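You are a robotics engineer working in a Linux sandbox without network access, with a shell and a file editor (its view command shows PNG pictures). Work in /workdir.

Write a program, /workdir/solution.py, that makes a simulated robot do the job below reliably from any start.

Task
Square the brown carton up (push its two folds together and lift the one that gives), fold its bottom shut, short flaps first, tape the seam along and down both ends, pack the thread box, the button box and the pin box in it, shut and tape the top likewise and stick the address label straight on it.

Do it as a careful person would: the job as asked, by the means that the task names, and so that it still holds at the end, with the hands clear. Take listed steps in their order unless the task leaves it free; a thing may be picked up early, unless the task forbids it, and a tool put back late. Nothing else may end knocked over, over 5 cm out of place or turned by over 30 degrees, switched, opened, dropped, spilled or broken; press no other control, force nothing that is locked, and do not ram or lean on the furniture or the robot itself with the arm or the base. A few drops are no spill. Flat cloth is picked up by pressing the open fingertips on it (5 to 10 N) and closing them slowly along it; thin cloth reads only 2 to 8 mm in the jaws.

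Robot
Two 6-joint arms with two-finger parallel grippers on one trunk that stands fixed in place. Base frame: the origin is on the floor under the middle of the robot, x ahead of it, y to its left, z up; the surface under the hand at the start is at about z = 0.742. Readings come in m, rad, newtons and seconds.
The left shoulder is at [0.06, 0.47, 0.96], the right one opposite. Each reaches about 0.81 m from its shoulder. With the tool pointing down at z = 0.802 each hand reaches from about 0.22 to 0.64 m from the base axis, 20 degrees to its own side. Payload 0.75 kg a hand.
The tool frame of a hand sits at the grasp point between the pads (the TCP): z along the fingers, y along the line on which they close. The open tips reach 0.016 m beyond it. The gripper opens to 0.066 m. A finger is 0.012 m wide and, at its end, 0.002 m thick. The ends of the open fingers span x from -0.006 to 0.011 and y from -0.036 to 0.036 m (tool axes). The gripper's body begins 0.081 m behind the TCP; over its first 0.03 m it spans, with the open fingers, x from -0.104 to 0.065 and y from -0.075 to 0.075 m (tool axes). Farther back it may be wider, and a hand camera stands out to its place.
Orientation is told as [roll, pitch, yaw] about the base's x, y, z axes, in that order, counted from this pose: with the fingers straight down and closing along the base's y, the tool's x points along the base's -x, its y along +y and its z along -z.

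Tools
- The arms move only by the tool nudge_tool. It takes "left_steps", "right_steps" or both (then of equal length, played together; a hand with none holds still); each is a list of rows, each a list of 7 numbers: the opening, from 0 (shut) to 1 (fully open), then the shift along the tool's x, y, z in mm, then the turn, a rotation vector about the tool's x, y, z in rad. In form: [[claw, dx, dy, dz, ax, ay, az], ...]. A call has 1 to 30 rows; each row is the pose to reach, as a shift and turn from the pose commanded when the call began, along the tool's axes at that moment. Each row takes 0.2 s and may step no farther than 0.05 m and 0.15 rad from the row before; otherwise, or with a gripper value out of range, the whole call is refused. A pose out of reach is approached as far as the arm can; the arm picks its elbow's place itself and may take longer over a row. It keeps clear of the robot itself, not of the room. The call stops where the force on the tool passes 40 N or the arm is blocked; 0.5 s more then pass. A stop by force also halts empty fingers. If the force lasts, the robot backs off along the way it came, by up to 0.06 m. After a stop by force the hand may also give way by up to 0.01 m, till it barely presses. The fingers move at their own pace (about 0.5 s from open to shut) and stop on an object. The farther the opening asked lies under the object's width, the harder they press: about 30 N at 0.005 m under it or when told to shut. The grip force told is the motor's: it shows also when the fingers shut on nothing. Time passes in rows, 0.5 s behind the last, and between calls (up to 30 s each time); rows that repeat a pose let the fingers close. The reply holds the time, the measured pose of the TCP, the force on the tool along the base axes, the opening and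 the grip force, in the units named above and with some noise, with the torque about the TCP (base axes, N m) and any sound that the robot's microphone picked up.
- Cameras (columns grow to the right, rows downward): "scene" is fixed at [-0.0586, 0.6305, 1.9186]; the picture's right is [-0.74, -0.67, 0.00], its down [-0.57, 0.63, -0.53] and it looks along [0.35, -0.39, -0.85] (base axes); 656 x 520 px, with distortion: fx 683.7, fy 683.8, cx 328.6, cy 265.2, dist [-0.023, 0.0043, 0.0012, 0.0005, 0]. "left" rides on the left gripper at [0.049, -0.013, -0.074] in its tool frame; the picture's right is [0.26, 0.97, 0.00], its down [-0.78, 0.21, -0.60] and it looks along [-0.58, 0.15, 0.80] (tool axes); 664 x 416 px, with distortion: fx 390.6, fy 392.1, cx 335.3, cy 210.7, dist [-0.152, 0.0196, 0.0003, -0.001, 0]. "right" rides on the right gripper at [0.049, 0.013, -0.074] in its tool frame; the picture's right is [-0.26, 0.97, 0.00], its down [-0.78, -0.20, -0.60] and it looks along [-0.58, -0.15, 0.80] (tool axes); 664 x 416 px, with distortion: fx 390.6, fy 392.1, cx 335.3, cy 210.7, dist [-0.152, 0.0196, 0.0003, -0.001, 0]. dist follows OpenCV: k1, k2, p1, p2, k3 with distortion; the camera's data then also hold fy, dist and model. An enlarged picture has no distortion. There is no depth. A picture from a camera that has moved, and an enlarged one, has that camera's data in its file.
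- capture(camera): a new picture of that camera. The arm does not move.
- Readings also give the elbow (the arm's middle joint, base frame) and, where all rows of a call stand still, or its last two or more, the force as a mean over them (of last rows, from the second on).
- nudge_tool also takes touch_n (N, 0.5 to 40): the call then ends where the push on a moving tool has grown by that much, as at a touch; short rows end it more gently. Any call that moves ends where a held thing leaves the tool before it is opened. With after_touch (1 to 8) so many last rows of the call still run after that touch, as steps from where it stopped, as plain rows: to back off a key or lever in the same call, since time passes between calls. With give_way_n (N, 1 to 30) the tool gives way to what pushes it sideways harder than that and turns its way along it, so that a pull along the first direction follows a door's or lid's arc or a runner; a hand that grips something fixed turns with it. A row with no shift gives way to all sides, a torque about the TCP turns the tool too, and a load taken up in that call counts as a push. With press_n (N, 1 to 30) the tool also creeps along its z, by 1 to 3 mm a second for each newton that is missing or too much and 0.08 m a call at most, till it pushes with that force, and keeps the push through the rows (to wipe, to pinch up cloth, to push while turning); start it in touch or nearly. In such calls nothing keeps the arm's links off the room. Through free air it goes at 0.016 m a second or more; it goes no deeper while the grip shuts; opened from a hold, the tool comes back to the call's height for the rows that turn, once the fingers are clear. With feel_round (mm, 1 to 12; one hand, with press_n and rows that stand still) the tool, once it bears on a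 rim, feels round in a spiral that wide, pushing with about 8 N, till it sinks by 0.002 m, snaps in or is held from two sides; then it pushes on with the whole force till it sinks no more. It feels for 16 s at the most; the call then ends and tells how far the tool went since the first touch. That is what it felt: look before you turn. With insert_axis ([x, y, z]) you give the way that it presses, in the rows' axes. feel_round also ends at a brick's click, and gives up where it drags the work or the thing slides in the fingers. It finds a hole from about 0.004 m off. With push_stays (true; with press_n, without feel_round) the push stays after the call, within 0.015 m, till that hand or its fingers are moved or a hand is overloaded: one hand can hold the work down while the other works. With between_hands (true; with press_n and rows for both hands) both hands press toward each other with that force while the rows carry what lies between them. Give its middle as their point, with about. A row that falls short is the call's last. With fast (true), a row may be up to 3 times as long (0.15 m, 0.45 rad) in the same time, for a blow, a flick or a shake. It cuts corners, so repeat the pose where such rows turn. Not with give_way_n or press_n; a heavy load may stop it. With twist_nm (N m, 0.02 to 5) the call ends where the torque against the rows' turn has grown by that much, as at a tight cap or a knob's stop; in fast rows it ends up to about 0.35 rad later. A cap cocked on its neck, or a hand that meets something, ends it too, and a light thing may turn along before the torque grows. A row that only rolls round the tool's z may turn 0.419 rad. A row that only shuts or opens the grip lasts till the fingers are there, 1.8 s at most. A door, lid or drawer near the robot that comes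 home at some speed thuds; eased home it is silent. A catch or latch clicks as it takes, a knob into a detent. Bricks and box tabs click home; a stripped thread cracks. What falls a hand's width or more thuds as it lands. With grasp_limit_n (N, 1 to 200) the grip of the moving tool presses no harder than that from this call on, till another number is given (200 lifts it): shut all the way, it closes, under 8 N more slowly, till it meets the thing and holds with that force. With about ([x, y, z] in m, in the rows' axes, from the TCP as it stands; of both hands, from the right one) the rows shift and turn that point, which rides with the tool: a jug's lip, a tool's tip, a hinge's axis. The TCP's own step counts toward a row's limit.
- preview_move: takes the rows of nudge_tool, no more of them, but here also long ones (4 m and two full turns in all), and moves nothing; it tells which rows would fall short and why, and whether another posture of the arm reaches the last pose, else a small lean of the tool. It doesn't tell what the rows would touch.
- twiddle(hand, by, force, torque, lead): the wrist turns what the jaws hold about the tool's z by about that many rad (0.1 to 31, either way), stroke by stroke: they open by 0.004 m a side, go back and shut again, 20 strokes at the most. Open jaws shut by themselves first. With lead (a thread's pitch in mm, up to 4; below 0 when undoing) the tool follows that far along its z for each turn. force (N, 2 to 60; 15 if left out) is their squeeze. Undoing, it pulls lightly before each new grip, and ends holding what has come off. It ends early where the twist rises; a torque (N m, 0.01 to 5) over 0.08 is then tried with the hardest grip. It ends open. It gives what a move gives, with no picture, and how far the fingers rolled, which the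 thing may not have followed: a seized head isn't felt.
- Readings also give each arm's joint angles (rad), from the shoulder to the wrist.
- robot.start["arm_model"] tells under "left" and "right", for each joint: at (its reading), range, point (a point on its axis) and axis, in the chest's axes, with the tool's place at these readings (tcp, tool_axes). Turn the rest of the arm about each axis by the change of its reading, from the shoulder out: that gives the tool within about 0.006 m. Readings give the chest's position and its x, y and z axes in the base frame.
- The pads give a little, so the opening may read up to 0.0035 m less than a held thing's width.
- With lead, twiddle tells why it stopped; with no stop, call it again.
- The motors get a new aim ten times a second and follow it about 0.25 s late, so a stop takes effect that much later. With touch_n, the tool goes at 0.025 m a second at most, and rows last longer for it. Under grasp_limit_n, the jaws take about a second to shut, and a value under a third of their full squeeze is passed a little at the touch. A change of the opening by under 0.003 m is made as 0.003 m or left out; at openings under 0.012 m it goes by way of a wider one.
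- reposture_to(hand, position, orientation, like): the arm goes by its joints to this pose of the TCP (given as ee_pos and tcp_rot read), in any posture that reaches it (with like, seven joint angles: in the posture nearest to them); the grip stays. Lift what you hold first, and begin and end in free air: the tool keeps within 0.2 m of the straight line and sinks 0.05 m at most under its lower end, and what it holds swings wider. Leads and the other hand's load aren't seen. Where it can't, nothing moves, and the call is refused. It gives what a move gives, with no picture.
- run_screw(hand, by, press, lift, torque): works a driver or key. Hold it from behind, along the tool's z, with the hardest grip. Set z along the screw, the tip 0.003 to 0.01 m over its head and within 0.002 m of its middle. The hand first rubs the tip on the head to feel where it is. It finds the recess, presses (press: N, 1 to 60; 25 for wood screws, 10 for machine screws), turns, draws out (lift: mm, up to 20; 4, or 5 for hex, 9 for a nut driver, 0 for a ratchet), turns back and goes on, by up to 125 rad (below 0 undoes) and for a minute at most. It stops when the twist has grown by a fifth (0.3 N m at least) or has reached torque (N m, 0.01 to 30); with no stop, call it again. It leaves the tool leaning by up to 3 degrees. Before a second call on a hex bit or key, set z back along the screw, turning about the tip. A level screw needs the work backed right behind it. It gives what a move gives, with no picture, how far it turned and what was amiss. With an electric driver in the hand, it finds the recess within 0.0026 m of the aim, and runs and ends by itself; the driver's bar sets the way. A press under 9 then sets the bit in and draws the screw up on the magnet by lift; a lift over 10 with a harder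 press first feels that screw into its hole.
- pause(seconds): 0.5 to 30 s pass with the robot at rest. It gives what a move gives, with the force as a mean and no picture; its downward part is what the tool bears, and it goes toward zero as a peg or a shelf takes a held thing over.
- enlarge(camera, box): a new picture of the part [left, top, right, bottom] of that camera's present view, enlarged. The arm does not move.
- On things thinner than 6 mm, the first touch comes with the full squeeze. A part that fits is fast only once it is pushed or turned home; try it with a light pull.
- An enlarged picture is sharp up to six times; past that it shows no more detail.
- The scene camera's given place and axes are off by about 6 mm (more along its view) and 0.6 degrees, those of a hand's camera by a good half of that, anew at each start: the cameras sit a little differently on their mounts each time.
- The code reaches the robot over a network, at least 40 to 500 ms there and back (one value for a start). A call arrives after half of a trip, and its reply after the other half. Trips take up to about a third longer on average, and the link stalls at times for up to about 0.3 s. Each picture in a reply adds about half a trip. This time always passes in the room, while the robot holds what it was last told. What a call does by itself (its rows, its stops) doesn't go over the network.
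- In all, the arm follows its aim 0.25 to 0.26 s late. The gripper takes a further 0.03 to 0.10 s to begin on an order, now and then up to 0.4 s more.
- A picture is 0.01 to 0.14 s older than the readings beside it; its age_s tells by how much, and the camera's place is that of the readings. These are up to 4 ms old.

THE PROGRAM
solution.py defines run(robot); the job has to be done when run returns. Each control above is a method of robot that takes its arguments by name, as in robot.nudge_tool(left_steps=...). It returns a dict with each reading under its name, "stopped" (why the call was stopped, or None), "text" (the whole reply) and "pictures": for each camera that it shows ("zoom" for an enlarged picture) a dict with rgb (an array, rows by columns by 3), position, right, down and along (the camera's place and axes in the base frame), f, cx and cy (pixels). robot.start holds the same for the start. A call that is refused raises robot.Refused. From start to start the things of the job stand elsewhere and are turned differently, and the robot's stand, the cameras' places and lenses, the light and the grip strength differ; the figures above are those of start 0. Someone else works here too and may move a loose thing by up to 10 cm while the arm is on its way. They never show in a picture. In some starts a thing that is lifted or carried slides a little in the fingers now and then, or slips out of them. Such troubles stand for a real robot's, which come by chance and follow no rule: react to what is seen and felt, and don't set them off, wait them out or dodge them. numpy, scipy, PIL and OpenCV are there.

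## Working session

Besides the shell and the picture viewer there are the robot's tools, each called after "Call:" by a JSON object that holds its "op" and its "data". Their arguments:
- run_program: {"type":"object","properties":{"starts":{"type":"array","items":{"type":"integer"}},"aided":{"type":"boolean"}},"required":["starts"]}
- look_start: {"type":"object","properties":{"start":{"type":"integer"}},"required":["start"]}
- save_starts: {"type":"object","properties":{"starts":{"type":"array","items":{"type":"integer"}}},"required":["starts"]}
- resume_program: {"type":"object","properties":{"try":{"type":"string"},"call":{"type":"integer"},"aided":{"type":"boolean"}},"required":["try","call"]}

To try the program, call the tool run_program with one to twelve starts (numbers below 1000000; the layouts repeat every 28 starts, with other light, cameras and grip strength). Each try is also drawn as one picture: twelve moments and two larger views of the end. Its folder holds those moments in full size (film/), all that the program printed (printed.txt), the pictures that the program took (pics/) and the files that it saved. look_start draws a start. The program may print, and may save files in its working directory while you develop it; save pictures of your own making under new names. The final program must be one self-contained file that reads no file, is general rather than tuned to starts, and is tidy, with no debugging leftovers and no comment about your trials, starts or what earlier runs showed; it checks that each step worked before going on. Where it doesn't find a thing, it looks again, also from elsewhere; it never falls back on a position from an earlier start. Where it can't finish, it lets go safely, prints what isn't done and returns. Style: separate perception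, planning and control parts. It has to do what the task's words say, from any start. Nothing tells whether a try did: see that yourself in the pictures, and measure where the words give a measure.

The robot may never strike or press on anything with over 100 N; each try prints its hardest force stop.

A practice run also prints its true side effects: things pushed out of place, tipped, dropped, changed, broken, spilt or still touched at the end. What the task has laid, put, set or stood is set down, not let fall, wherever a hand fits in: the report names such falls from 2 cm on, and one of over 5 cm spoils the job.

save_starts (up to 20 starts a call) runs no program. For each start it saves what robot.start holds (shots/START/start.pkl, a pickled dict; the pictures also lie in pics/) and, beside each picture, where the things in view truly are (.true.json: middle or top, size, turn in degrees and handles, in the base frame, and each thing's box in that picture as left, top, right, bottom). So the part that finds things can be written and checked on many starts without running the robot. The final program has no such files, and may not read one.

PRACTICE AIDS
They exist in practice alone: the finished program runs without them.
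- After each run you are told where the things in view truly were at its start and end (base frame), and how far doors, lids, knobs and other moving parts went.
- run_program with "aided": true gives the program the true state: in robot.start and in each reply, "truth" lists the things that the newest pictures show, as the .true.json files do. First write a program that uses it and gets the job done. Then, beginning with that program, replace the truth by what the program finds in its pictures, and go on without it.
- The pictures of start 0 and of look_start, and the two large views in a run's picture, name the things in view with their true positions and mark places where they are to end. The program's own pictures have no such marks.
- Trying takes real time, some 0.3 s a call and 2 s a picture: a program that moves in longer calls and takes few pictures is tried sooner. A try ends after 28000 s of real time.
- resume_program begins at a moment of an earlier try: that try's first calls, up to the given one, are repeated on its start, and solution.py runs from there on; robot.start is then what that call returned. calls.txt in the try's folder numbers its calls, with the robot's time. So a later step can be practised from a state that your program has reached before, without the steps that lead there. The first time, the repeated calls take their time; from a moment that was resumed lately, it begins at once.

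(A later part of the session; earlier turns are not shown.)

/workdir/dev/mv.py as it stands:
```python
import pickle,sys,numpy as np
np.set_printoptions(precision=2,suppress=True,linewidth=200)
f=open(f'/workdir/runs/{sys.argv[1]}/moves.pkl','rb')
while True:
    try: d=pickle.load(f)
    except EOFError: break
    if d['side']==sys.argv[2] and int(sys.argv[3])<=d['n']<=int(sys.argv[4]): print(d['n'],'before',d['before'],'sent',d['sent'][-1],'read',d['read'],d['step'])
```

```bash
cd /workdir; cat src/60_control.py src/70_workplace.py
```

```text
# ======================================================================================
# Control
# ======================================================================================

class Stopped(Trouble):
    """The robot ended a move early."""


class Hand:
    """What is known of one arm. Poses are true ones, save sent and read, which are the robot's."""

    def __init__(self, side):
        self.side = side
        self.offsets = np.zeros(6)
        self.read_q = self.read = self.opening = self.force = None
        self.aim = Goal(grip=1.0, push=ZERO)
        self.sent, self.in_step = None, False
        self.rubbing, self.bias = np.zeros(6), np.zeros(6)
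        self.let_go()

    def let_go(self):
        self.load, self.load_centre = 0.0, ZERO
        self.holding = self.held = self.cargo = self.tool_point = self.upright = None

    def hold(self, name, thing, balls):
        """Notes where the held thing is now; the balls cover it in its own frame."""
        self.holding, self.held = name, thing.carried(self.pose, HOME)
        self.cargo = cargo_of(self.held, balls)

    def take_reading(self, reply):
        signs = vec(-1, 1, 1, -1, 1, -1) if self.side == LEFT else 1
        self.read_q = np.delete(reply[self.side + "_joint angles"], 2) * signs
        R = Rotation.from_euler("xyz", reply[self.side + "_tcp_rot"]).as_matrix() @ DOWN
        self.read = (np.array(reply[self.side + "_ee_pos"], float), R)
        self.opening = reply[self.side + "_grip_width"]
        self.force = np.array(reply[self.side + "_contact_force"], float)

    @property
    def q(self):
        return self.read_q + self.offsets

    @property
    def pose(self):
        return corrected(self.side, self.read_q, self.offsets, self.read)

    @property
    def aimed_q(self):
        q = nearest_form(posture(self.side, self.aim.p, self.aim.R), self.q)
        return self.q if np.isnan(q).any() else q

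    @property
    def tips(self):
        p, R = self.pose
        return p + TIP * R[:, 2]

    def point(self, pose=None):
        p, R = pose or self.pose
        return p if self.tool_point is None else p + R @ self.tool_point

    def distance(self, goal):
        p, R = self.pose
        return norm(goal.p - p) + 0.1 * norm(rotvec(goal.R.T @ R))

    def nearest(self, commands):
        return int(np.argmin([self.distance(command.goal) for command in commands]))

    def commands(self, path):
        """The poses to send so that the hand follows the path in spite of sag and friction."""
        p, R, pushes = (np.array([getattr(goal, key) for goal in path])
                        for key in ("p", "R", "push"))
        start = self.aimed_q
        q = joint_path(self.side, p, R, start)
        if joint_room(q).min() < 0:
            raise Trouble(f"the {self.side} hand cannot reach {p[joint_room(q).argmin()].round(3)}")
        chain = Chain(self.side, q)
        point = self.point((chain.p, chain.R))
        travel = np.diff(q, axis=0, prepend=start[None])
        if self.tool_point is None:
            gain = np.diff(pushes, axis=0, prepend=self.aim.push[None])
            travel += chain.torques(point, gain) / JOINT_STIFFNESS
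        rubbing = [self.rubbing]
        for step in travel:
            rubbing.append(np.clip(rubbing[-1] + step / 0.003, -1, 1))
        torques = chain.torques(point, pushes) - chain.weight_torques(self.load, self.load_centre)
        sag = torques / JOINT_STIFFNESS
        lag = (JOINT_FRICTION + JOINT_DRAG * np.abs(sag)) * rubbing[1:]
        sent = Chain(self.side, q - self.offsets + self.bias + sag + lag)
        return [Command(*entry) for entry in zip(sent.p, sent.R, path, rubbing[1:])]


class Command(NamedTuple):
    """The pose that is sent for a goal, and the way in which each joint then rubs (-1 to 1)."""
    p: np.ndarray
    R: np.ndarray
    goal: Goal
    rubbing: np.ndarray

    @property
    def lead(self):
        return self.p - self.goal.p


def steps_between(a, b, step, spin):
    return int(np.ceil(max(norm(b.p - a.p) / step, norm(rotvec(a.R.T @ b.R)) / spin) - 1e-6))


class Arms:
    """Moves the two hands along paths."""

    def __init__(self, robot):
        self.robot = robot
        self.hands = {side: Hand(side) for side in SIDES}
        self.sounds = []
        self._note(robot.start)
        for hand in self.hands.values():
            hand.sent = hand.read
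            hand.aim = Goal(*hand.pose, 1.0, ZERO)

    def __getitem__(self, side):
        return self.hands[side]

    def _note(self, reply):
        if "left_ee_pos" in reply:
            for hand in self.hands.values():
                hand.take_reading(reply)
        self.sounds += str(reply.get("heard") or "").replace(",", " ").split()

    def call(self, tool, **arguments):
        try:
            reply = getattr(self.robot, tool)(**arguments)
        except self.robot.Refused as refusal:
            raise Trouble(f"{tool} was refused: {refusal}") from None
        self._note(reply)
        return reply

    def wait(self, seconds):
        self.call("pause", seconds=seconds)

    def calibrate(self, side, offsets):
        hand = self[side]
        p, R = corrected(side, hand.aimed_q - hand.offsets, offsets - hand.offsets, hand.aim[:2])
        hand.aim, hand.offsets = hand.aim._replace(p=p, R=R), offsets

    def get_in_step(self, side):
        """In free air: sends a whole pose, so that what the robot was told is known again."""
        hand = self[side]
        if hand.in_step:
            return
        p, R = hand.read[0] + 0.015 * Z, hand.read[1]
        try:
            self.call("reposture_to", hand=side, position=p.tolist(),
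                      orientation=Rotation.from_matrix(R @ DOWN).as_euler("xyz").tolist())
        except Trouble:
            return
        hand.sent, hand.in_step, hand.bias = (p, R), True, np.zeros(6)
        hand.aim = Goal(*hand.pose, hand.aim.grip, ZERO)

    def move(self, paths, step=0.03, spin=0.12, hold=0, restarts=0, **options):
        """Plays a goal or a list of goals for each hand named in paths, all in time.

        After a stop it goes on from where the hands are, so many times as restarts allows.
        """
        paths = self._fill(paths, step, spin, hold)
        rows = self._limit({side: self[side].commands(path) for side, path in paths.items()})
        count = len(next(iter(rows.values())))
        turning = max(sum(norm(rotvec(a.R.T @ b.R)) for a, b in zip(row, row[1:]))
                      for row in rows.values())
        size = int(np.ceil(count / np.ceil(count / (30 if turning < 2.5 else 18))))
        for first in range(0, count, size):
            part = {side: row[first:first + size] for side, row in rows.items()}
            try:
                self._send(part, options)
            except Stopped:
                if not restarts:
                    raise
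                done = first + max(self[side].nearest(row) for side, row in part.items())
                rest = {side: [c.goal for c in row[done:]] for side, row in rows.items()}
                self.move(rest, step, spin, 0, restarts - 1, **options)
                return

    def _fill(self, paths, step, spin, hold):
        filled = {side: [self[side].aim] for side in paths}
        for goals in zip(*([path] if isinstance(path, Goal) else path for path in paths.values())):
            ends = [(path[-1], Goal(*(old if new is None else new
                                      for old, new in zip(path[-1], goal))))
                    for path, goal in zip(filled.values(), goals)]
            count = max(max(steps_between(a, b, step, spin), int(np.ceil(
                norm(b.push - a.push) / 4 - 1e-6)), 1) for a, b in ends)
            for path, (a, b) in zip(filled.values(), ends):
                path += [between(a, b, share)._replace(push=a.push + share * (b.push - a.push))
                         for share in np.arange(1, count + 1) / count]
        return {side: path[1:] + path[-1:] * hold for side, path in filled.items()}

    def _limit(self, rows):
        """Splits the steps that are too long for the robot, or too sudden for a loaded arm."""
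        limited = {side: [Command(*self[side].sent, self[side].aim, None)] for side in rows}
        loaded = any(self[side].load for side in rows)
        for commands in zip(*rows.values()):
            ends = [(row[-1], command) for row, command in zip(limited.values(), commands)]
            count = max(max(steps_between(a, b, 0.049, 0.148),
                            1 + loaded * int(norm(b.lead - a.lead) / 0.008)) for a, b in ends)
            for row, (a, b) in zip(limited.values(), ends):
                row += [between(a, b, share) for share in np.arange(1, count + 1) / count]
        return {side: row[1:] for side, row in limited.items()}

    def _send(self, rows, options):
        steps = {}
        for side, row in rows.items():
            p, R = self[side].sent
            steps[side + "_steps"] = [
                np.r_[c.goal.grip, 1000 * R.T @ (c.p - p), rotvec(R.T @ c.R)].tolist() for c in row]
        reply = self.call("nudge_tool", **steps, **options)
        short = "out of reach" in reply["text"]
        for side, row in rows.items():
            hand, last = self[side], row[-1]
            if reply["stopped"] or short:
                last, hand.in_step = row[hand.nearest(row)], False
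            hand.sent, hand.aim, hand.rubbing = last[:2], last.goal, last.rubbing
        if "commanded pose is now the measured" in reply["text"]:
            for hand in self.hands.values():
                hand.sent, hand.aim = hand.read, Goal(*hand.pose, hand.aim.grip, ZERO)
        for hand in (self[side] for side in rows):
            if hand.distance(hand.aim) > 0.07:
                short, hand.in_step = True, False
        for hand in self.hands.values():
            if hand.holding not in (None, LABEL) and hand.opening < 0.012:
                lost = hand.holding
                hand.let_go()
                raise Trouble(f"the {lost} has slipped out of the fingers")
        if reply["stopped"] or short:
            raise Stopped(reply["stopped"] or "a hand could not follow its path")

    def venture(self, paths, step, lag):
        """Plays paths goal by goal; if a hand is held up, all go back the way they came."""
        ways_back = {side: [] for side in paths}
        try:
            for goals in zip(*paths.values()):
                for side, way in ways_back.items():
                    way.insert(0, self[side].aim._replace(push=ZERO))
                self.move(dict(zip(paths, goals)), step=step, hold=1)
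                print("lag", [round(1000 * norm(self[side].pose[0] - self[side].aim.p)) for side in paths])
                if max(norm(self[side].pose[0] - self[side].aim.p) for side in paths) > lag:
                    raise Stopped("a hand was held up")
        except Stopped:
            self.move(ways_back, step=step, restarts=2)
            raise

    def shift(self, side, by, **options):
        aim = self[side].aim
        R = within_reach(side, aim.p + by, aim.R, ZERO, reach=0.598)
        self.move({side: Goal(aim.p + by, R)}, **options)

    def lower(self, side, goal):
        """Goes down to a goal, or until the hand is held up."""
        hand = self[side]
        for stage in self._fill({side: goal}, 0.006, 0.1, 0)[side]:
            if hand.pose[0][2] - hand.aim.p[2] > 0.008:
                return
            self.move({side: stage})

    def grip(self, side, opening, hold=3, **options):
        self.move({side: Goal(grip=opening)}, hold=hold, **options)

    def settle(self, *sides, tolerance=0.001):
        """In free air: works off what the hands still lack of their aims."""
        for _ in range(3):
            paths = {}
            for hand in (self[side] for side in sides):
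                if norm(hand.point() - hand.point(hand.aim[:2])) > tolerance:
                    error = hand.aimed_q - hand.q
                    error[np.abs(error) < 0.001] = 0
                    rubbing = np.where(error != 0, np.sign(error), hand.rubbing)
                    share = np.where(rubbing * hand.rubbing > 0, 1, 0.5)
                    hand.bias = np.clip(hand.bias + share * error, -0.06, 0.06)
                    hand.rubbing, paths[hand.side] = rubbing, hand.aim
            if not paths:
                return
            self.move(paths)

    def level(self, side, height):
        """Works a hand to a height in small steps."""
        for _ in range(6):
            lack = height - self[side].pose[0][2]
            if abs(lack) > 0.0005:
                self.shift(side, np.clip(0.7 * lack, -0.002, 0.002) * Z)

    def feel(self, side, direction, distance=0.03, step=0.003):
        """Steps in a direction until the hand stays behind; returns where, or None."""
        hand, least = self[side], np.inf
        for _ in range(int(distance / step) + 1):
            self.shift(side, step * direction)
            lag = (hand.aim.p - hand.pose[0]) @ direction
            if lag - least > 0.9 * step:
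                return hand.pose[0]
            least = min(lag, least + 0.0005)
        return None
class Workplace:
    """The arms, the cameras and what is known of the things on the table."""

    def __init__(self, robot):
        self.arms = Arms(robot)
        self.scene = dict(robot.start["pictures"]["scene"])
        self.scene_eye = camera_pose(self.scene)[0]
        self.calibration = None
        self.things = {}
        self.gun_lift = self.gun_home = self.gun_heading = self.closing_spot = None
        self.stiffness, self.grasp_rise = 1.0, 0.0
        self.withdrawn_to = dict.fromkeys(SIDES, ZERO)
        self.tumbled, self.carton_before = set(), []
        self.fixtures = {"table": TABLE, "clutter": CLUTTER, "poster": backdrop(0.56)}

    def blocks(self, skip=()):
        return (STAND + [block for name, block in self.fixtures.items() if name not in skip]
                + [block for name, thing in self.things.items() if name not in skip
                   for block in thing.blocks()])

    def others(self, name):
        return [thing for other, thing in self.things.items() if other != name]

    def fixed(self, without=None, boxes=False):
        """What the hands must keep clear of wherever they work, the table aside."""
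        ignored = () if boxes else tuple(BOX_SIZES)
        return Obstacles(self.blocks(("table", "mat", CARTON, LABEL, without) + ignored))

    def beside(self, name):
        """Everything that stands round a thing on the table."""
        return Obstacles(self.blocks(("table", "mat", LABEL, name)))

    def put_down(self, side):
        hand = self.arms[side]
        self.things[hand.holding] = hand.held.carried(HOME, hand.pose)
        hand.let_go()

    def obstacles(self, side, skip=()):
        other = self.arms[OTHER[side]]
        return Obstacles(self.blocks(skip),
                         Chain(other.side, other.q).balls(other.aim.grip, other.cargo))

    def travel(self, side, goal, skip=(), room=0.025):
        self.arms.get_in_step(side)
        route = plan_route(self.arms[side], goal, self.obstacles(side, skip), room)
        self.arms.move({side: route}, step=0.04, spin=0.14)

    def withdraw(self, side):
        """Eases a hand off whatever it touches or pinches, and backs it away."""
        hand = self.arms[side]
        p, R = hand.pose
        if norm(p - self.withdrawn_to[side]) < 0.005:
            return
        grip = 0.0 if hand.holding else min(1.0, hand.opening / JAW + 0.2)
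        steps = [p - 0.03 * R[:, 2] + 0.015 * Z, p - 0.05 * R[:, 2] + 0.04 * Z]
        for goal in [Goal(p, R, grip, ZERO)] + [
                Goal(point, within_reach(side, point, R, ZERO)) for point in steps]:
            with suppress(Trouble):
                self.arms.move({side: goal}, step=0.01, hold=2)
        if norm(hand.pose[0] - p) > 0.04:
            self.withdrawn_to[side] = hand.pose[0]

    def take_places(self, goals):
        """Takes hands to their goals, after moving an arm aside that is in the way of one."""
        for side, goal in goals.items():
            mine = Chain(side, posture(side, goal.p, goal.R)).balls(1.0, self.arms[side].cargo)
            if gap_between(mine, self.obstacles(side).balls) < 0.03:
                self.rest(OTHER[side], around(goal.p, 0.1))
        for side, goal in goals.items():
            self.travel(side, goal)

    def rest(self, side, targets):
        self.travel(side, plan_rest(self.arms[side], targets, self.obstacles(side), self.scene_eye))

    def shoot(self, camera, box=None):
        if box is None:
            picture = self.arms.call("capture", camera=camera)["pictures"][camera]
        else:
            picture = self.arms.call("enlarge", camera=camera, box=box)["pictures"]["zoom"]
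        centres, radii = zip(*(Chain(side, self.arms[side].q).silhouette(
            self.arms[side].opening / JAW) for side in SIDES))
        q = None if camera == "scene" else self.arms[camera].read_q
        return Shot(camera, picture, q, (np.vstack(centres), np.concatenate(radii)))

    def shoot_closely(self, point, radius):
        """An enlarged picture of the scene camera round a point, or the whole if that is off it."""
        position, axes = camera_pose(self.scene)
        x, y, depth = (point - position) @ axes
        centre = self.scene["f"] * vec(x, y) / depth + (self.scene["cx"], self.scene["cy"])
        half = max(self.scene["f"] * radius / depth, 45) * vec(1.2, 1)
        size = self.scene["rgb"].shape[1::-1]
        low, high = np.clip(centre - half, 0, size), np.clip(centre + half, 0, size)
        if (high - low).min() < 40:
            return self.shoot("scene")
        return self.shoot("scene", [int(v) for v in (*low, *high)])

    def view(self, camera):
        return self.calibration.view(self.shoot(camera))

    def close_view(self, point, radius):
        return self.calibration.view(self.shoot_closely(point, radius))

    def look(self, side, point, radius, direction, distance=0.27):
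        """Takes the hand's camera to a place from which it sees round a point; gives its view."""
        self.travel(side, plan_look(self.arms[side], around(point, radius), direction, distance,
                                    self.obstacles(side), self.scene_eye))
        return self.view(side)
```

```bash
cd /workdir; cat src/86_pack.py; grep -n "def label\|def stroke\|def dab\|def labelling" -A28 src/56_paths2.py | sed -n 1,140p
```

```text
def turn_over(place):
    """Squeezes the carton between two opposite upright edges and turns it about that diagonal."""
    arms, carton = place.arms, place.things[CARTON]
    target = plan_packing_place(place.fixed(boxes=True), place.things["mat"], carton)
    stages = turning_over(carton, target)
    place.take_places({side: at_edge(side, *stages[0], out=0.045) for side in SIDES})
    if carton_has_moved(place):
        return
    arms.move(edge_paths(stages[:1], out=0.012))
    arms.settle(*SIDES)
    arms.move(edge_paths(stages[:1]), step=0.004)
    arms.move(edge_paths(stages[:1], 9), hold=2)
    place.things[CARTON], place.carton_before = target, [carton]
    arms.move(edge_paths(stages, 9), step=0.012, spin=0.07, restarts=2)
    arms.move(edge_paths(stages[-1:]), step=0.01)
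    arms.move(edge_paths(stages[-1:], out=0.05), step=0.01)
    spot_carton(place, [carton])
    inspect(place, guesses=[carton])
    place.carton_before = []


def pack(place, name):
    """Takes a box by one end, lowers it into the carton until it nears the floor and lets go."""
    arms, hand = place.arms, place.arms[LEFT]
    if not hand.holding:
        place.rest(RIGHT, around(place.things[CARTON].top, 0.15))
        take_box(place, name, BOX_SIZES[name][0] / 2 - 0.018, range(PACKING[name][1], 22, 4))
        arms.shift(LEFT, 0.04 * Z, step=0.015)
    way_in, way_out = packing_path(place.things[CARTON], hand.held, name)
    place.travel(LEFT, way_in[0])
    if carton_has_moved(place):
        return
    arms.settle(LEFT)
    arms.move({LEFT: way_in[1:3]}, step=0.02)
    arms.move({LEFT: way_in[3:]}, step=0.008, spin=0.06)
    arms.grip(LEFT, min(1.0, (hand.opening + 0.012) / JAW))
    hand.let_go()
    arms.move({LEFT: way_out}, step=0.02)


def is_packed(place, name):
    """Looks into the carton for a box that is neither on the table nor in the hand."""
    if name in place.things or place.arms[LEFT].holding:
        return False
    carton = place.things[CARTON]
    for side, lean in ((LEFT, 0.22 * carton.v), (RIGHT, 0.3 * X), (LEFT, 0.4 * Y), (LEFT, ZERO)):
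        share = share_in_carton(carton, name, place.look(side, carton.centre, 0.08, lean - Z, 0.28))
        print("in carton", name, share)
        if share > 0.1:
            return True
    find_lost(place, [name])
    return False


def draw_along(place, target):
    """Pinches the near short flap of the open carton and draws the carton to the target."""
    arms, carton = place.arms, place.things[CARTON]
    above, *path = easiest(LEFT, turning_paths(carton, target), place.fixed())[0]
    place.rest(RIGHT, around(target.top, 0.15))
    place.travel(LEFT, above)
    if carton_has_moved(place):
        return
    arms.settle(LEFT)
    arms.move({LEFT: path[0]}, step=0.015)
    arms.grip(LEFT, 0.0, hold=4, grasp_limit_n=200)
    arms.move({LEFT: [goal.by(0.004 * Z, grip=0.0) for goal in path] + [path[-1].by(grip=0.0)]},
              step=0.012, spin=0.06)
    arms.grip(LEFT, 0.6)
    arms.shift(LEFT, -0.08 * path[-1].R[:, 2])
    place.things[CARTON] = glide(carton, target, 1)
    inspect(place)


def take_label(place):
    """Pinches the label's free end and peels it off the feeder."""
    arms, hand, feeder = place.arms, place.arms[RIGHT], place.things[FEEDER]
    place.things[FEEDER] = Thing(FEEDER_SHAPE, feeder.p, feeder.R)
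    path, _ = easiest(RIGHT, label_grasps(feeder), place.fixed(without=FEEDER), room=0.008)
    place.take_places({RIGHT: path[0]})
    path = last_look(place, FEEDER, [place.view(RIGHT), place.close_view(path[1].p, 0.14)], path)
    if not path:
        return
    scooping, peeling = path[:len(LABEL_SCOOPING)], path[len(LABEL_SCOOPING):]
    for goal in scooping[:2]:
        arms.move({RIGHT: goal}, step=0.01, grasp_limit_n=200)
        arms.settle(RIGHT)
    arms.move({RIGHT: scooping[2:]}, step=0.004, hold=1)
    arms.move({RIGHT: peeling[0]}, hold=4)
    arms.move({RIGHT: peeling[1:]}, step=0.005)
    hand.hold(LABEL, PINCHED_LABEL.carried(HOME, hand.pose), LABEL_BALLS)
    feeder = place.things[FEEDER]
    place.things[FEEDER] = Thing(BARE_FEEDER_SHAPE, feeder.p, feeder.R)


def lay_label(place):
    """Lays the label on the carton; the left hand holds it while the right lets go, and dabs it."""
    arms, hand, carton = place.arms, place.arms[RIGHT], place.things[CARTON]
    place.take_places({RIGHT: label_path(carton, hand.held, LABEL_LAYING)[0]})
    expected = hand.held.carried(HOME, hand.pose)
    views = [place.look(LEFT, expected.p, 0.06, vec(0.1, -0.6, -1), 0.22),
             place.close_view(expected.p, 0.12)]
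    label, fit = fit_held_label(expected, hand.pose, views, list(place.things.values()))
    print("label", fit, (expected.R.T @ (label.p - expected.p)).round(4), np.degrees(rotvec(expected.R.T @ label.R)).round(1))
    if fit < 0.4:
        hand.let_go()
        raise Trouble("the label is not in the hand")
    hand.hold(LABEL, label, LABEL_BALLS)
    if carton_has_moved(place):
        return
    carton, held = place.things[CARTON], hand.held
    path = label_path(carton, held, LABEL_LAYING)
    arms.move({RIGHT: path[0]}, step=0.01)
    arms.settle(RIGHT)
    arms.move({RIGHT: path[1:]}, step=0.006, spin=0.06)
    hand.let_go()
    place.things[LABEL] = laid_label(carton)
    dabs = [easiest(LEFT, dabbing_paths(carton, along), place.fixed())[0] for along in LABEL_DABS]
    place.travel(LEFT, dabs[0][0], room=0.012)
    bear_down(place, dabs[0], 12)
    leave = label_path(carton, held, LABEL_LEAVING, 0.15)
    arms.move({RIGHT: leave[0]}, step=0.004, hold=3)
    arms.move({RIGHT: leave[1:]}, step=0.004)
    lift_off(place)
    for dab in dabs[1:]:
        arms.move({LEFT: dab[0]})
        bear_down(place, dab, 8)
        lift_off(place)


def label_is_on(place):
    """Looks whether the label lies flat and straight on the top of the carton."""
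    top = place.things[CARTON].top
    place.rest(RIGHT, around(top, 0.15))
    views = [place.look(LEFT, place.things[LABEL].p, 0.07, -Z, 0.24)]
    place.rest(LEFT, around(top, 0.15))
    views.insert(0, place.close_view(top, 0.2))
    del place.things[LABEL]
    if not track(place, views):
        views = inspect(place)
    carton = place.things[CARTON].with_joints(UPPER, 90, 90, 90, 90)
    label, fit = best_fit([laid_label(carton)], views, [carton])
    place.things[LABEL] = label
    print("label on", fit, carton.R.T @ (label.p - carton.top), heading(label.R[:, 0]) - heading(carton.u))
    return fit > 0.5 and norm(label.R[:, 0] - carton.u) < np.radians(8)
304:def label_grasps(feeder):
305-    """Paths on which the lower finger curls the label's free end up, and the pinch peels it off.
306-
307-    Their stages give that finger's place beyond and above the free end, and the opening.
308-    """
309-    ahead = feeder.R[:, 0]
310-    for tilt in (45, 40, 35, 30):
311-        R = aimed(heading(ahead), tilt, -90)
312-        yield [tips_at(feeder.point(vec(beyond - LABEL_LENGTH / 2, 0, above))
313-                       + JAW / 2 * grip * blend(ahead, Z, tilt), R, grip, ZERO)
314-               for beyond, above, grip in LABEL_SCOOPING + LABEL_PEELING]
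315-
316-
317:def label_path(carton, held, stages, grip=0.0):
318-    """Goals for the hand that holds the label, which lies as held in its frame."""
319-    path = []
320-    for along, above, rise in stages:
321-        R = carton.R @ turn(Y, rise) @ held.R.T
322-        point = carton.top + carton.R @ vec(along, LABEL_ASIDE, above + 0.002)
323-        path.append(Goal(point - R @ held.point(LABEL_PINCH), R, grip, ZERO))
324-    return path
325-
326-
327:def dabbing_paths(carton, along):
328-    """Paths on which the left hand's shut tips come down on the label, so far along it."""
329-    point = carton.top + carton.R @ vec(along, LABEL_ASIDE + 0.002, 0.002)
330-    for swing in (0, -12, 12):
331-        R = within_reach(LEFT, point + 0.04 * Z, aimed(heading(-carton.v) + swing, 36, -90))
332-        goal = tips_at(point, R, 0.0, ZERO)
333-        yield [goal.by(0.04 * Z), goal]
334-
335-
336-# ---- the places to work at ----
337-
338-def standing_cost(carton, fixed, mat):
339-    """How near a standing carton is to other things and to the edges of the mat and table."""
340-    points, radii = footprint(carton)
341-    beyond = np.maximum(np.abs(points - mat.p).max(0)[:2] - MAT_HALF, 0)
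342-    return (np.maximum(1 - fixed.gap(points, radii) / 0.02, 0) ** 2 + 2 * beyond.sum()
343-            + (beyond[0] / 0.045) ** 3)
344-
345-
346-def gun_stretch(carton, held):
347-    """0 if the arm stays well bent all along the seam, 1 if it gets too straight to feel force."""
348-    path = taping_path(carton, held, TAPE_NEAR + TAPE_OVER + TAPE_OFF + TAPE_PRESS)
349-    return max((max(span_of(RIGHT, goal) for goal in path) - 0.55) / 0.038, 0) ** 2
350-
351-
352-def taping_costs(carton, fixed):
353-    """The strains of taping the carton, one by one."""
354-    yield gun_stretch(carton, HANGING_GUN)
355-    stages = TAPE_NEAR[:2] + TAPE_OVER[1:] + TAPE_ALONG + TAPE_PRESS + TAPE_AWAY[:2]
--
367:def labelling_costs(carton, fixed):
368-    stages = LABEL_LAYING[::4] + LABEL_LEAVING
369-    yield strain({RIGHT: label_path(carton, PINCHED_LABEL, stages)}, fixed)
370-    yield easiest(LEFT, dabbing_paths(carton, LABEL_DABS[1]), fixed)[1]
371-
372-
373-def cheapest(trials, first_cost, further_costs):
374-    """The trial with the least sum of costs, and that sum; hopeless ones are dropped early."""
375-    best, least = None, np.inf
376-    for total, trial in sorted(zip(map(first_cost, trials), trials), key=lambda entry: entry[0]):
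377-        costs = further_costs(trial)
378-        while total < least:
379-            cost = next(costs, None)
380-            if cost is None:
381-                best, least = trial, total
382-            else:
383-                total += cost
384-    return best, least
385-
386-
387-def plan_standing_place(fixed, mat, wish, yaws, lower_shut, further_costs):
388-    """The easiest place for the standing carton near a wished-for x, y and yaw."""
389-    trials = [standing_carton((x, y), yaw, lower_shut) for x in np.arange(0.38, 0.53, 0.015)
390-              for y in wish[1] + np.arange(-0.045, 0.12, 0.015) for yaw in yaws]
391-    return cheapest(trials, lambda trial: standing_cost(trial, fixed, mat) + 0.01 * abs(
392-        heading(trial.u) - wish[2]) + norm(trial.centre[:2] - wish[:2]), further_costs)
393-
394-
395-def bottom_costs(carton, fixed):
```

View /workdir/runs/108_start105/film.png

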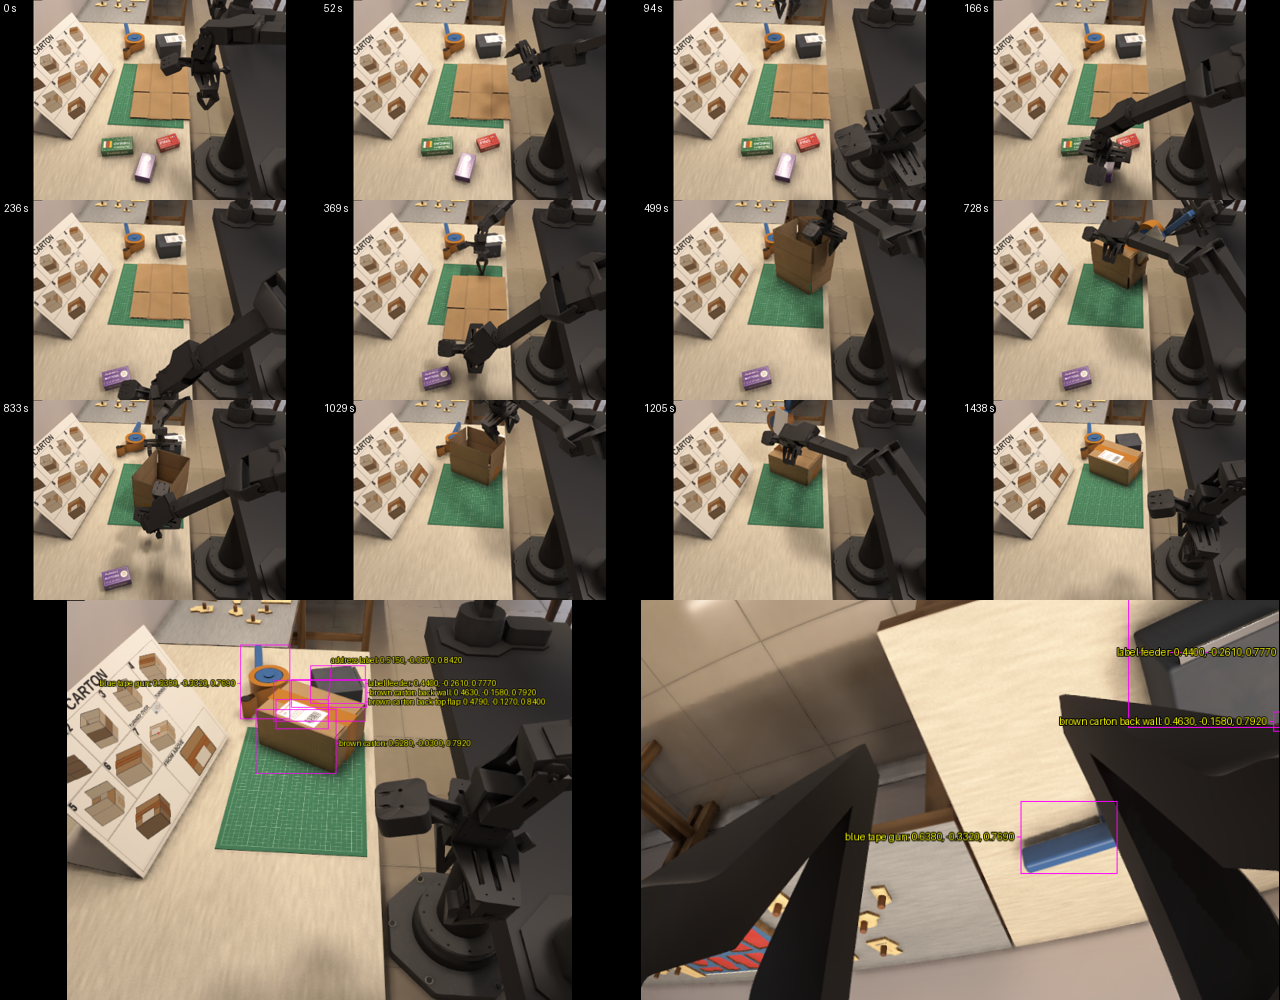

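```bash
cd /workdir; sed -n '660,682p' runs/108_start105/calls.txt | cut -c1-160; grep -n "^LABEL_\|^EASING" src/*.py; sed -n 1,60p src/55_paths.py | head -5; python3 dev/mv.py 108_start105 left 660 672 2>&1 | tail -20
```

```text
660 1343.3 s nudge_tool
661 1347.7 s nudge_tool
662 1352.7 s nudge_tool
663 1354.8 s nudge_tool
664 1356.3 s nudge_tool
665 1361.7 s nudge_tool
666 1363.8 s nudge_tool
667 1364.9 s nudge_tool
668 1366.0 s nudge_tool
669 1367.5 s nudge_tool
670 1368.9 s nudge_tool
671 1371.0 s nudge_tool
672 1373.1 s nudge_tool
673 1374.4 s nudge_tool
674 1376.4 s nudge_tool
675 1378.3 s nudge_tool
676 1379.4 s reposture_to
677 1381.7 s nudge_tool
678 1382.0 s capture
679 1387.6 s nudge_tool
680 1387.8 s capture
681 1388.2 s enlarge
682 1394.5 s nudge_tool
src/35_shapes.py:127:LABEL_LENGTH, LABEL_WIDTH, LABEL_Z = 0.1, 0.062, TABLE_Z + 0.0755
src/35_shapes.py:128:LABEL_SOLID = slab((-LABEL_LENGTH / 2, LABEL_LENGTH / 2), (-LABEL_WIDTH / 2, LABEL_WIDTH / 2),
src/35_shapes.py:131:LABEL_SHAPE = Shape([LABEL_SOLID], 0.004)
src/56_paths2.py:202:EASING_OFF = ((0.003, 2, 14), (0.005, 2, 11), (0.006, 2, 8), (0.006, 1, 4), (0.006, 0, 0))
src/56_paths2.py:286:LABEL_ASIDE, LABEL_PINCH = 0.032, vec(0.015 - LABEL_LENGTH / 2, 0, 0)
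src/56_paths2.py:287:LABEL_SCOOPING = ((-0.007, 0.04, 1.0), (-0.007, -0.0115, 0.9), (0.0095, -0.0115, 0.7),
src/56_paths2.py:289:LABEL_PEELING = ((0.018, 0.011, 0), (0.018, 0.022, 0), (0.027, 0.05, 0), (0.045, 0.08, 0),
src/56_paths2.py:291:LABEL_LAYING = ((-0.02, 0.09, 35), (-0.018, 0.052, 35), (-0.026, 0.03, 30), (-0.031, 0.012, 25),
src/56_paths2.py:293:LABEL_LEAVING = ((-0.033, 0.01, 22), (-0.078, 0.01, 22), (-0.088, 0.05, 30))
src/56_paths2.py:294:LABEL_DABS = (-0.005, 0.036, -0.038)
src/56_paths2.py:295:LABEL_BALLS = np.array([(0.015, 0, 0, 0.04)])
# ======================================================================================
# Planning: the paths of the hands for each step, and the places to work at
# ======================================================================================

def strain(paths, obstacles, cargo=None, room=0.02):
662 before [-0.66  0.31  1.39 -0.74  0.49 -2.43] sent [-0.73  0.95  0.77 -0.69  0.86 -0.04] read [-0.73  0.95  0.79 -0.69  0.85 -0.04] True
663 before [-0.73  0.95  0.79 -0.69  0.85 -0.04] sent [-0.73  1.01  0.83 -0.72  0.79  0.03] read [-0.73  1.    0.83 -0.74  0.79  0.03] True
666 before [-0.73  1.    0.83 -0.74  0.79  0.02] sent [-0.73  0.94  0.85 -0.77  0.78  0.06] read [-0.72  0.98  0.86 -0.77  0.78  0.07] True
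667 before [-0.72  0.98  0.86 -0.77  0.78  0.07] sent [-0.73  0.88  0.78 -0.68  0.89 -0.07] read [-0.72  0.91  0.8  -0.68  0.88 -0.06] True
668 before [-0.72  0.91  0.8  -0.68  0.88 -0.06] sent [-0.74  0.99  0.76 -0.78  0.62  0.02] read [-0.74  1.    0.78 -0.78  0.63  0.03] True
669 before [-0.74  1.    0.78 -0.78  0.63  0.03] sent [-0.74  1.06  0.8  -0.84  0.57  0.12] read [-0.74  1.04  0.8  -0.82  0.59  0.09] False
670 before [-0.74  1.04  0.8  -0.82  0.59  0.09] sent [-0.74  1.    0.78 -0.83  0.59  0.09] read [-0.74  1.04  0.79 -0.82  0.6   0.09] False
671 before [-0.74  1.04  0.79 -0.82  0.6   0.09] sent [-0.71  0.86  0.97 -0.87  0.59  0.16] read [-0.71  0.89  0.98 -0.88  0.59  0.16] False
672 before [-0.71  0.89  0.98 -0.88  0.59  0.16] sent [-0.69  0.75  1.03 -0.84  0.62  0.12] read [-0.69  0.79  1.03 -0.84  0.63  0.12] False
```

```bash
cd /workdir; cat src/50_planning.py src/80_survey.py
```

```text
# ======================================================================================
# Planning: free ways and places to look from
# ======================================================================================

TABLE = Block(vec(0.7, 0, TABLE_Z - 0.2), vec(0.5, 1.2, 0.2))
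STAND = [Block(vec(-0.022, 0, 0.633), vec(0.2, 0.7, 0.2))] + [
    Block(vec(0.06, y, z), half) for y in (-0.47, 0.47)
    for z, half in ((0.91, vec(0.06, 0.06, 0.08)), (0.84, vec(0.1, 0.1, 0.012)))]
CLUTTER = Block(vec(0.7, 0, TABLE_Z), vec(0.5, 0.7, 0.08))


def backdrop(x):
    """Where the leaning poster may be as long as it is only known to stand beyond x."""
    axes = turn(Y, 28)
    return Block(vec(x, 0.1, TABLE_Z) + axes @ vec(0.2, 0, 0.15), vec(0.2, 0.33, 0.17), axes)


def poster_block(poster):
    return Block(poster.point(vec(0.145, 0, -0.045)), vec(0.175, 0.235, 0.055), poster.R)


class Obstacles:
    """Blocks, and the balls of the other arm."""

    def __init__(self, blocks, balls=None):
        self.centres, self.halves, self.axes = (np.array(column) for column in zip(*blocks))
        self.blocks, self.balls = blocks, balls

    def plus(self, blocks):
        return Obstacles(self.blocks + blocks, self.balls)

    def gap(self, centres, radii):
        """The least distance from each set of balls, of shape (..., balls, 3)."""
        local = centres @ np.hstack(self.axes) - np.einsum("bi,bij->bj", self.centres,
                                                           self.axes).ravel()
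        beyond = np.abs(local.reshape(*centres.shape[:-1], -1, 3)) - self.halves
        outside = np.maximum(beyond, 0)
        gaps = (np.sqrt(dot(outside, outside)) + np.minimum(beyond.max(-1), 0)).min(-1)
        gap = (gaps - radii).min(-1)
        if self.balls is not None:
            gap = np.minimum(gap, gap_between((centres, radii), self.balls))
        return np.nan_to_num(gap, nan=-1.0)


def gap_between(a, b):
    squares = (dot(a[0], a[0])[..., None] + dot(b[0], b[0])[..., None, :]
               - 2 * a[0] @ np.swapaxes(b[0], -1, -2))
    return (np.sqrt(np.maximum(squares, 0)) - a[1][:, None] - b[1]).min((-1, -2))


def blocked_share(eyes, targets, balls):
    """The share of the targets that the balls hide from each eye."""
    rays = targets - eyes[..., None, :]
    centres = balls[0] - eyes[..., None, :]
    along = unit(rays) @ np.swapaxes(centres, -1, -2)
    aside = dot(centres, centres)[..., None, :] - along ** 2
    hidden = (aside < balls[1] ** 2) & (along > 0) & (along < norm(rays)[..., None])
    return hidden.any(-1).mean(-1)


def around(point, radius):
    return point + radius * np.array([ZERO, X, -X, Y, -Y, 0.6 * Z, 0.5 * (X + Y), 0.5 * (X - Y),
                                      -0.5 * (X + Y), 0.5 * (Y - X)])


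def plan_route(hand, goal, obstacles, room=0.025):
    """Goals that take the hand from where it is to the goal, round the obstacles."""
    side, start = hand.side, hand.aimed_q
    end = posture(side, goal.p, goal.R)
    if joint_room(end) < 0:
        raise Trouble(f"the {side} hand cannot reach {goal.p.round(3)}")
    grip = hand.aim.grip if goal.grip is None else goal.grip

    def gaps(q):
        return obstacles.gap(*Chain(side, q).balls(max(grip, hand.aim.grip), hand.cargo))

    def uprightness(q):
        return np.ones(len(q)) if hand.upright is None else (Chain(side, q).R @ hand.upright)[:, 2]

    at_start, at_end = gaps(np.array([start, end])) - 0.002
    least_upright = min(-0.25, uprightness(np.array([start, end])).min() - 0.05)

    def free(a, b):
        q = np.linspace(a, b, int(joint_distance(a, b) / 0.012) + 2)
        need = np.minimum(at_start + 0.15 * joint_distance(q, start),
                          at_end + 0.15 * joint_distance(q, end))
        return uprightness(q).min() > least_upright and (gaps(q) >= np.minimum(need, room)).all()

    corners = [start, end] if free(start, end) else search_way(start, end, free)
    if corners is None:
        raise Trouble(f"the {side} hand finds no free way to {goal.p.round(3)}")
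    q = np.vstack([np.linspace(a, b, int(max(joint_distance(a, b) / 0.03,
                                             np.abs(a - b).max() / 0.12)) + 2)[1:]
                   for a, b in zip(corners, corners[1:])])
    chain = Chain(side, q)
    return [Goal(p, R, grip, ZERO) for p, R in zip(chain.p, chain.R)]


def search_way(start, end, free):
    """Grows a tree from either end until they meet, then cuts the corners of the way."""
    random = np.random.default_rng(0)
    low, high = JOINT_LOW + 0.08, JOINT_HIGH - 0.06
    low[2], low[4] = 0.3, 0.2
    trees = [[[start]], [[end]]]
    for attempt in range(2500):
        mine, theirs = trees[attempt % 2], trees[1 - attempt % 2]
        q = start + (end - start) * random.random()
        q = np.clip(q + random.normal(size=6) * (0.06 + attempt / 4000) / JOINT_WEIGHT, low, high)
        branch = mine[joint_distance(np.array([b[-1] for b in mine]), q).argmin()]
        q = branch[-1] + (q - branch[-1]) * min(1, 0.12 / joint_distance(q, branch[-1]))
        if not free(branch[-1], q):
            continue
        mine.append(branch + [q])
        facing = theirs[joint_distance(np.array([b[-1] for b in theirs]), q).argmin()]
        if free(q, facing[-1]):
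            way = (mine[-1] + facing[::-1])[::-1 if attempt % 2 else 1]
            break
    else:
        return None
    for attempt in range(40):
        i, j = np.sort(random.integers(0, len(way) - 1, 2))
        a = way[i] + (way[i + 1] - way[i]) * random.random() * (attempt % 2)
        b = way[j + 1] + (way[j] - way[j + 1]) * random.random() * (attempt % 2)
        if i < j and free(a, b):
            way = way[:i + 1] + [a, b] * (attempt % 2) + way[j + 1:]
    return way


def easy(q):
    """Whether postures are well within the joints' limits and away from a straight wrist."""
    return (joint_room(q) > 0.12) & (q[..., 2] > 0.4) & (q[..., 4] > 0.3)


def camera_postures(hand, targets, directions, distances, obstacles, random):
    """Free postures in which the hand's camera sees a target over the fingertips."""
    x = unit(np.cross(directions, random.normal(size=directions.shape)))
    camera = np.stack([x, np.cross(directions, x), directions], -1) @ turn(X, -5)
    R = camera @ CAMERA_AXES[hand.side].T
    eyes = targets - distances[:, None] * directions
    q = posture(hand.side, eyes - R @ CAMERA_PLACE[hand.side], R)
    usable = np.flatnonzero(easy(q))
    if len(usable):
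        usable = usable[obstacles.gap(*Chain(hand.side, q[usable]).balls(1.0, hand.cargo)) > 0.03]
    if not len(usable):
        raise Trouble(f"the {hand.side} camera has no place to look from")
    return q[usable], eyes[usable], usable


def posture_goal(side, q, grip=None):
    chain = Chain(side, q)
    return Goal(chain.p, chain.R, grip)


def plan_look(hand, targets, direction, distance, obstacles, scene_eye):
    """A goal from which the hand's camera sees the targets, roughly along a direction."""
    random = np.random.default_rng(0)
    directions = unit(unit(direction) + random.normal(size=(1500, 3)) * 0.3)
    factors = random.uniform(0.8, 1.4, len(directions))
    q, eyes, used = camera_postures(hand, targets.mean(0), directions, distance * factors,
                                    obstacles, random)
    cost = (joint_distance(q, hand.aimed_q) + 1.2 * norm(directions[used] - unit(direction))
            + 0.7 * np.abs(factors[used] - 1) + blocked_share(eyes, targets, obstacles.balls)
            + 0.6 * blocked_share(scene_eye, targets, Chain(hand.side, q).silhouette(1.0)))
    return posture_goal(hand.side, q[cost.argmin()], 1.0 if hand.cargo is None else None)


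def plan_rest(hand, targets, obstacles, scene_eye):
    """A goal to the side of the work from which the arm hides little of the targets."""
    sign = 1 if hand.side == LEFT else -1
    poses = [(SHOULDER[hand.side] + out * bearing(sign * angle) + up * Z, aimed(sign * angle, tilt))
             for angle in (0, 15, 30, 45, 60)
             for out, up, tilt in ((0.24, 0.04, 10), (0.33, 0.1, 30))]
    q = posture(hand.side, *map(np.array, zip(*poses)))
    chain = Chain(hand.side, q)
    cost = (blocked_share(scene_eye, targets, chain.silhouette(1.0)) + 0.02 * np.abs(q[:, 0])
            + 9 * ~easy(q) + 9 * (obstacles.gap(*chain.balls(1.0, hand.cargo)) < 0.03))
    return posture_goal(hand.side, q[cost.argmin()])


def plan_calibration(hand, mat, obstacles, count, seed):
    """Goals from which the camera sees the mat in postures that tell the arm's errors apart."""
    random = np.random.default_rng(seed)
    directions = unit(random.normal(size=(1200, 3)) * vec(0.45, 0.45, 0) - Z)
    targets = mat.p + random.normal(size=directions.shape) * vec(0.02, 0.03, 0)
    q = camera_postures(hand, targets, directions, random.uniform(0.27, 0.4, len(targets)),
                        obstacles, random)[0]
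    chain = Chain(hand.side, q)
    levers = np.stack([chain.torques(mat.p, force) for force in LEVEL], 1)
    turns = np.stack([chain.torques(mat.p + a, b) - chain.torques(mat.p, b)
                      for a, b in ((X, Y), (Y, Z), (Z, X))], 1)
    mount = np.concatenate([chain.R, np.zeros_like(chain.R)], 1)
    shift = np.broadcast_to(np.eye(6)[:, [0, 1, 3]], mount.shape)
    slopes = np.concatenate([np.concatenate([levers, 0.2 * turns], 1), 0.2 * mount, shift], 2)
    gains = np.swapaxes(slopes, 1, 2) @ slopes
    known, chosen = 1e-3 * np.eye(12), []
    for _ in range(count):
        merit = np.linalg.slogdet(known + gains)[1]
        merit[chosen] = -np.inf
        chosen.append(merit.argmax())
        known = known + gains[chosen[-1]]
    goals, here = [], hand.aimed_q
    while chosen:
        here = q[chosen.pop(joint_distance(q[chosen], here).argmin())]
        goals.append(posture_goal(hand.side, here, 1.0))
    return goals
# ======================================================================================
# The job
# ======================================================================================

MIDDLE = vec(0.43, 0.03, MAT_Z)
WHOLE_TABLE = (0.2, 0.75, -0.6, 0.65)
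LOOKS = (vec(0.3, 0, -1), vec(0.2, 0.7, -1), vec(0.9, 0, -1), vec(0.2, -0.6, -1))


def calibrate(place):
    """Finds the mat, and from pictures of it the errors of both arms and all cameras."""
    for side in SIDES:
        place.rest(side, around(MIDDLE, 0.2))
    shots = [place.shoot("scene")]
    view = View(shots[0].picture, shots[0].balls)
    mat = sightings(Thing(MAT_SHAPE, MIDDLE, LEVEL), [view], WHOLE_TABLE, (-8, 0, 8))[0]
    mat = refine(mat, [view], (0.02, 0.02, 0, 0, 0, 5))
    poster = find_poster(mat, view)
    place.fixtures["poster"] = poster_block(poster) if poster else backdrop(mat.p[0] + 0.17)
    shots.append(place.shoot_closely(mat.p, 0.24))
    for attempt in range(3):
        for side in SIDES:
            for goal in plan_calibration(place.arms[side], mat, place.obstacles(side), 8, attempt):
                place.travel(side, goal)
                shots.append(place.shoot(side))
            place.rest(side, around(mat.p, 0.2))
        calibration = Calibration(mat)
        cameras = [shot.camera for shot in calibration.fit(shots)]
        if min(map(cameras.count, SIDES)) >= 6 and "scene" in cameras:
            break
        mat = calibration.mat
    else:
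        raise Trouble("the pictures of the mat do not agree with one another")
    place.calibration = calibration
    for side in SIDES:
        place.arms.calibrate(side, calibration.offsets(side))
    place.things["mat"] = calibration.mat


def scan(place):
    """Views of the whole table from the scene camera and both hands."""
    middle = place.things["mat"].p
    for side in SIDES:
        place.rest(side, around(middle, 0.2))
    views = [place.view("scene")]
    views += [place.close_view(middle + y * Y, 0.25) for y in (-0.35, 0, 0.35)]
    for (side, y), x in itertools.product(zip(SIDES, (0.35, -0.33)), (-0.06, 0.14)):
        if not place.arms[side].holding:
            views.append(place.look(side, middle + vec(x, y, 0.02), 0.15, LOOKS[0], 0.33))
    return views


def recognise(place, name, views):
    """A thing's likeliest place in the views, and whether they leave no doubt of it."""
    kind, others, fits = KINDS[name], place.others(name), []
    if name in place.things:
        fits.append(best_fit([place.things[name]], views, others))
    if not fits or fits[0][1] < least_agreement(name, fits[0][0]):
        thing, fit = find(kind, views, WHOLE_TABLE, others)
        fits.append((right_way_round(thing, views) if name == CARTON else thing, fit))
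        if name in place.tumbled and name in (GUN, *BOX_SIZES):
            fits += [find(other, views, WHOLE_TABLE, others) for other in tumbled_kinds(name)]
    thing, fit = max(fits, key=lambda entry: entry[1] - 0.05 * (entry is not fits[0]))
    if name == GUN:
        thing, fit = fit_gun_heading(thing, views, others)
    print("recognise", name, thing.p.round(3), round(heading(thing.R[:, 0])), [round(float(f[1]), 2) for f in fits])
    return thing, fit >= least_agreement(name, thing)


def locate(place, name, views):
    """Finds a thing on the table in the views; failing that, looks again from elsewhere."""
    radius = KINDS[name].radius
    thing, sure = recognise(place, name, views)
    for attempt in range(2 * len(LOOKS)):
        if sure:
            break
        if attempt % len(LOOKS) == 2:
            views = scan(place)
            place.tumbled.add(name)
        else:
            side, direction = LEFT if thing.p[1] > 0 else RIGHT, LOOKS[attempt % len(LOOKS)]
            views = [place.look(side, thing.p, radius, direction, 0.2 + radius / 2),
                     place.close_view(thing.p, radius + 0.1)] + views[:1] * (attempt > 0)
        thing, sure = recognise(place, name, views)
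    if not sure:
        raise Trouble(f"the {name} is not to be found")
    place.things[name] = thing
    return thing


def find_lost(place, names):
    """Looks for those of the named things that are neither in a hand nor at a known place."""
    for name in names:
        if name not in (*place.things, *(place.arms[side].holding for side in SIDES)):
            place.tumbled.add(name)
            locate(place, name, scan(place))


def has_moved(place, name, views, tolerance=0.004):
    """Looks whether a thing still lies where it was taken to lie."""
    before = place.things[name]
    after = locate(place, name, views)
    return norm(after.p - before.p) > tolerance or abs(turned_by(name, before, after)) > 7


def turned_by(name, before, after):
    return wrap(heading(after.R[:, 0]) - heading(before.R[:, 0]), KINDS[name].period)


def last_look(place, name, views, path):
    """A path to a thing, shifted to where the views show it; None if it has moved far."""
    before = place.things[name]
    if has_moved(place, name, views, 0.01):
        return None
    after = place.things[name]
    change = turn(Z, turned_by(name, before, after))
    return [goal._replace(p=after.p + change @ (goal.p - before.p), R=change @ goal.R)
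            for goal in path]


def survey(place):
    views, doubtful = scan(place), []
    for name in KINDS:
        thing, sure = recognise(place, name, views)
        if sure:
            place.things[name] = thing
        else:
            doubtful.append(name)
    for name in doubtful:
        locate(place, name, views)
    del place.fixtures["clutter"]
```

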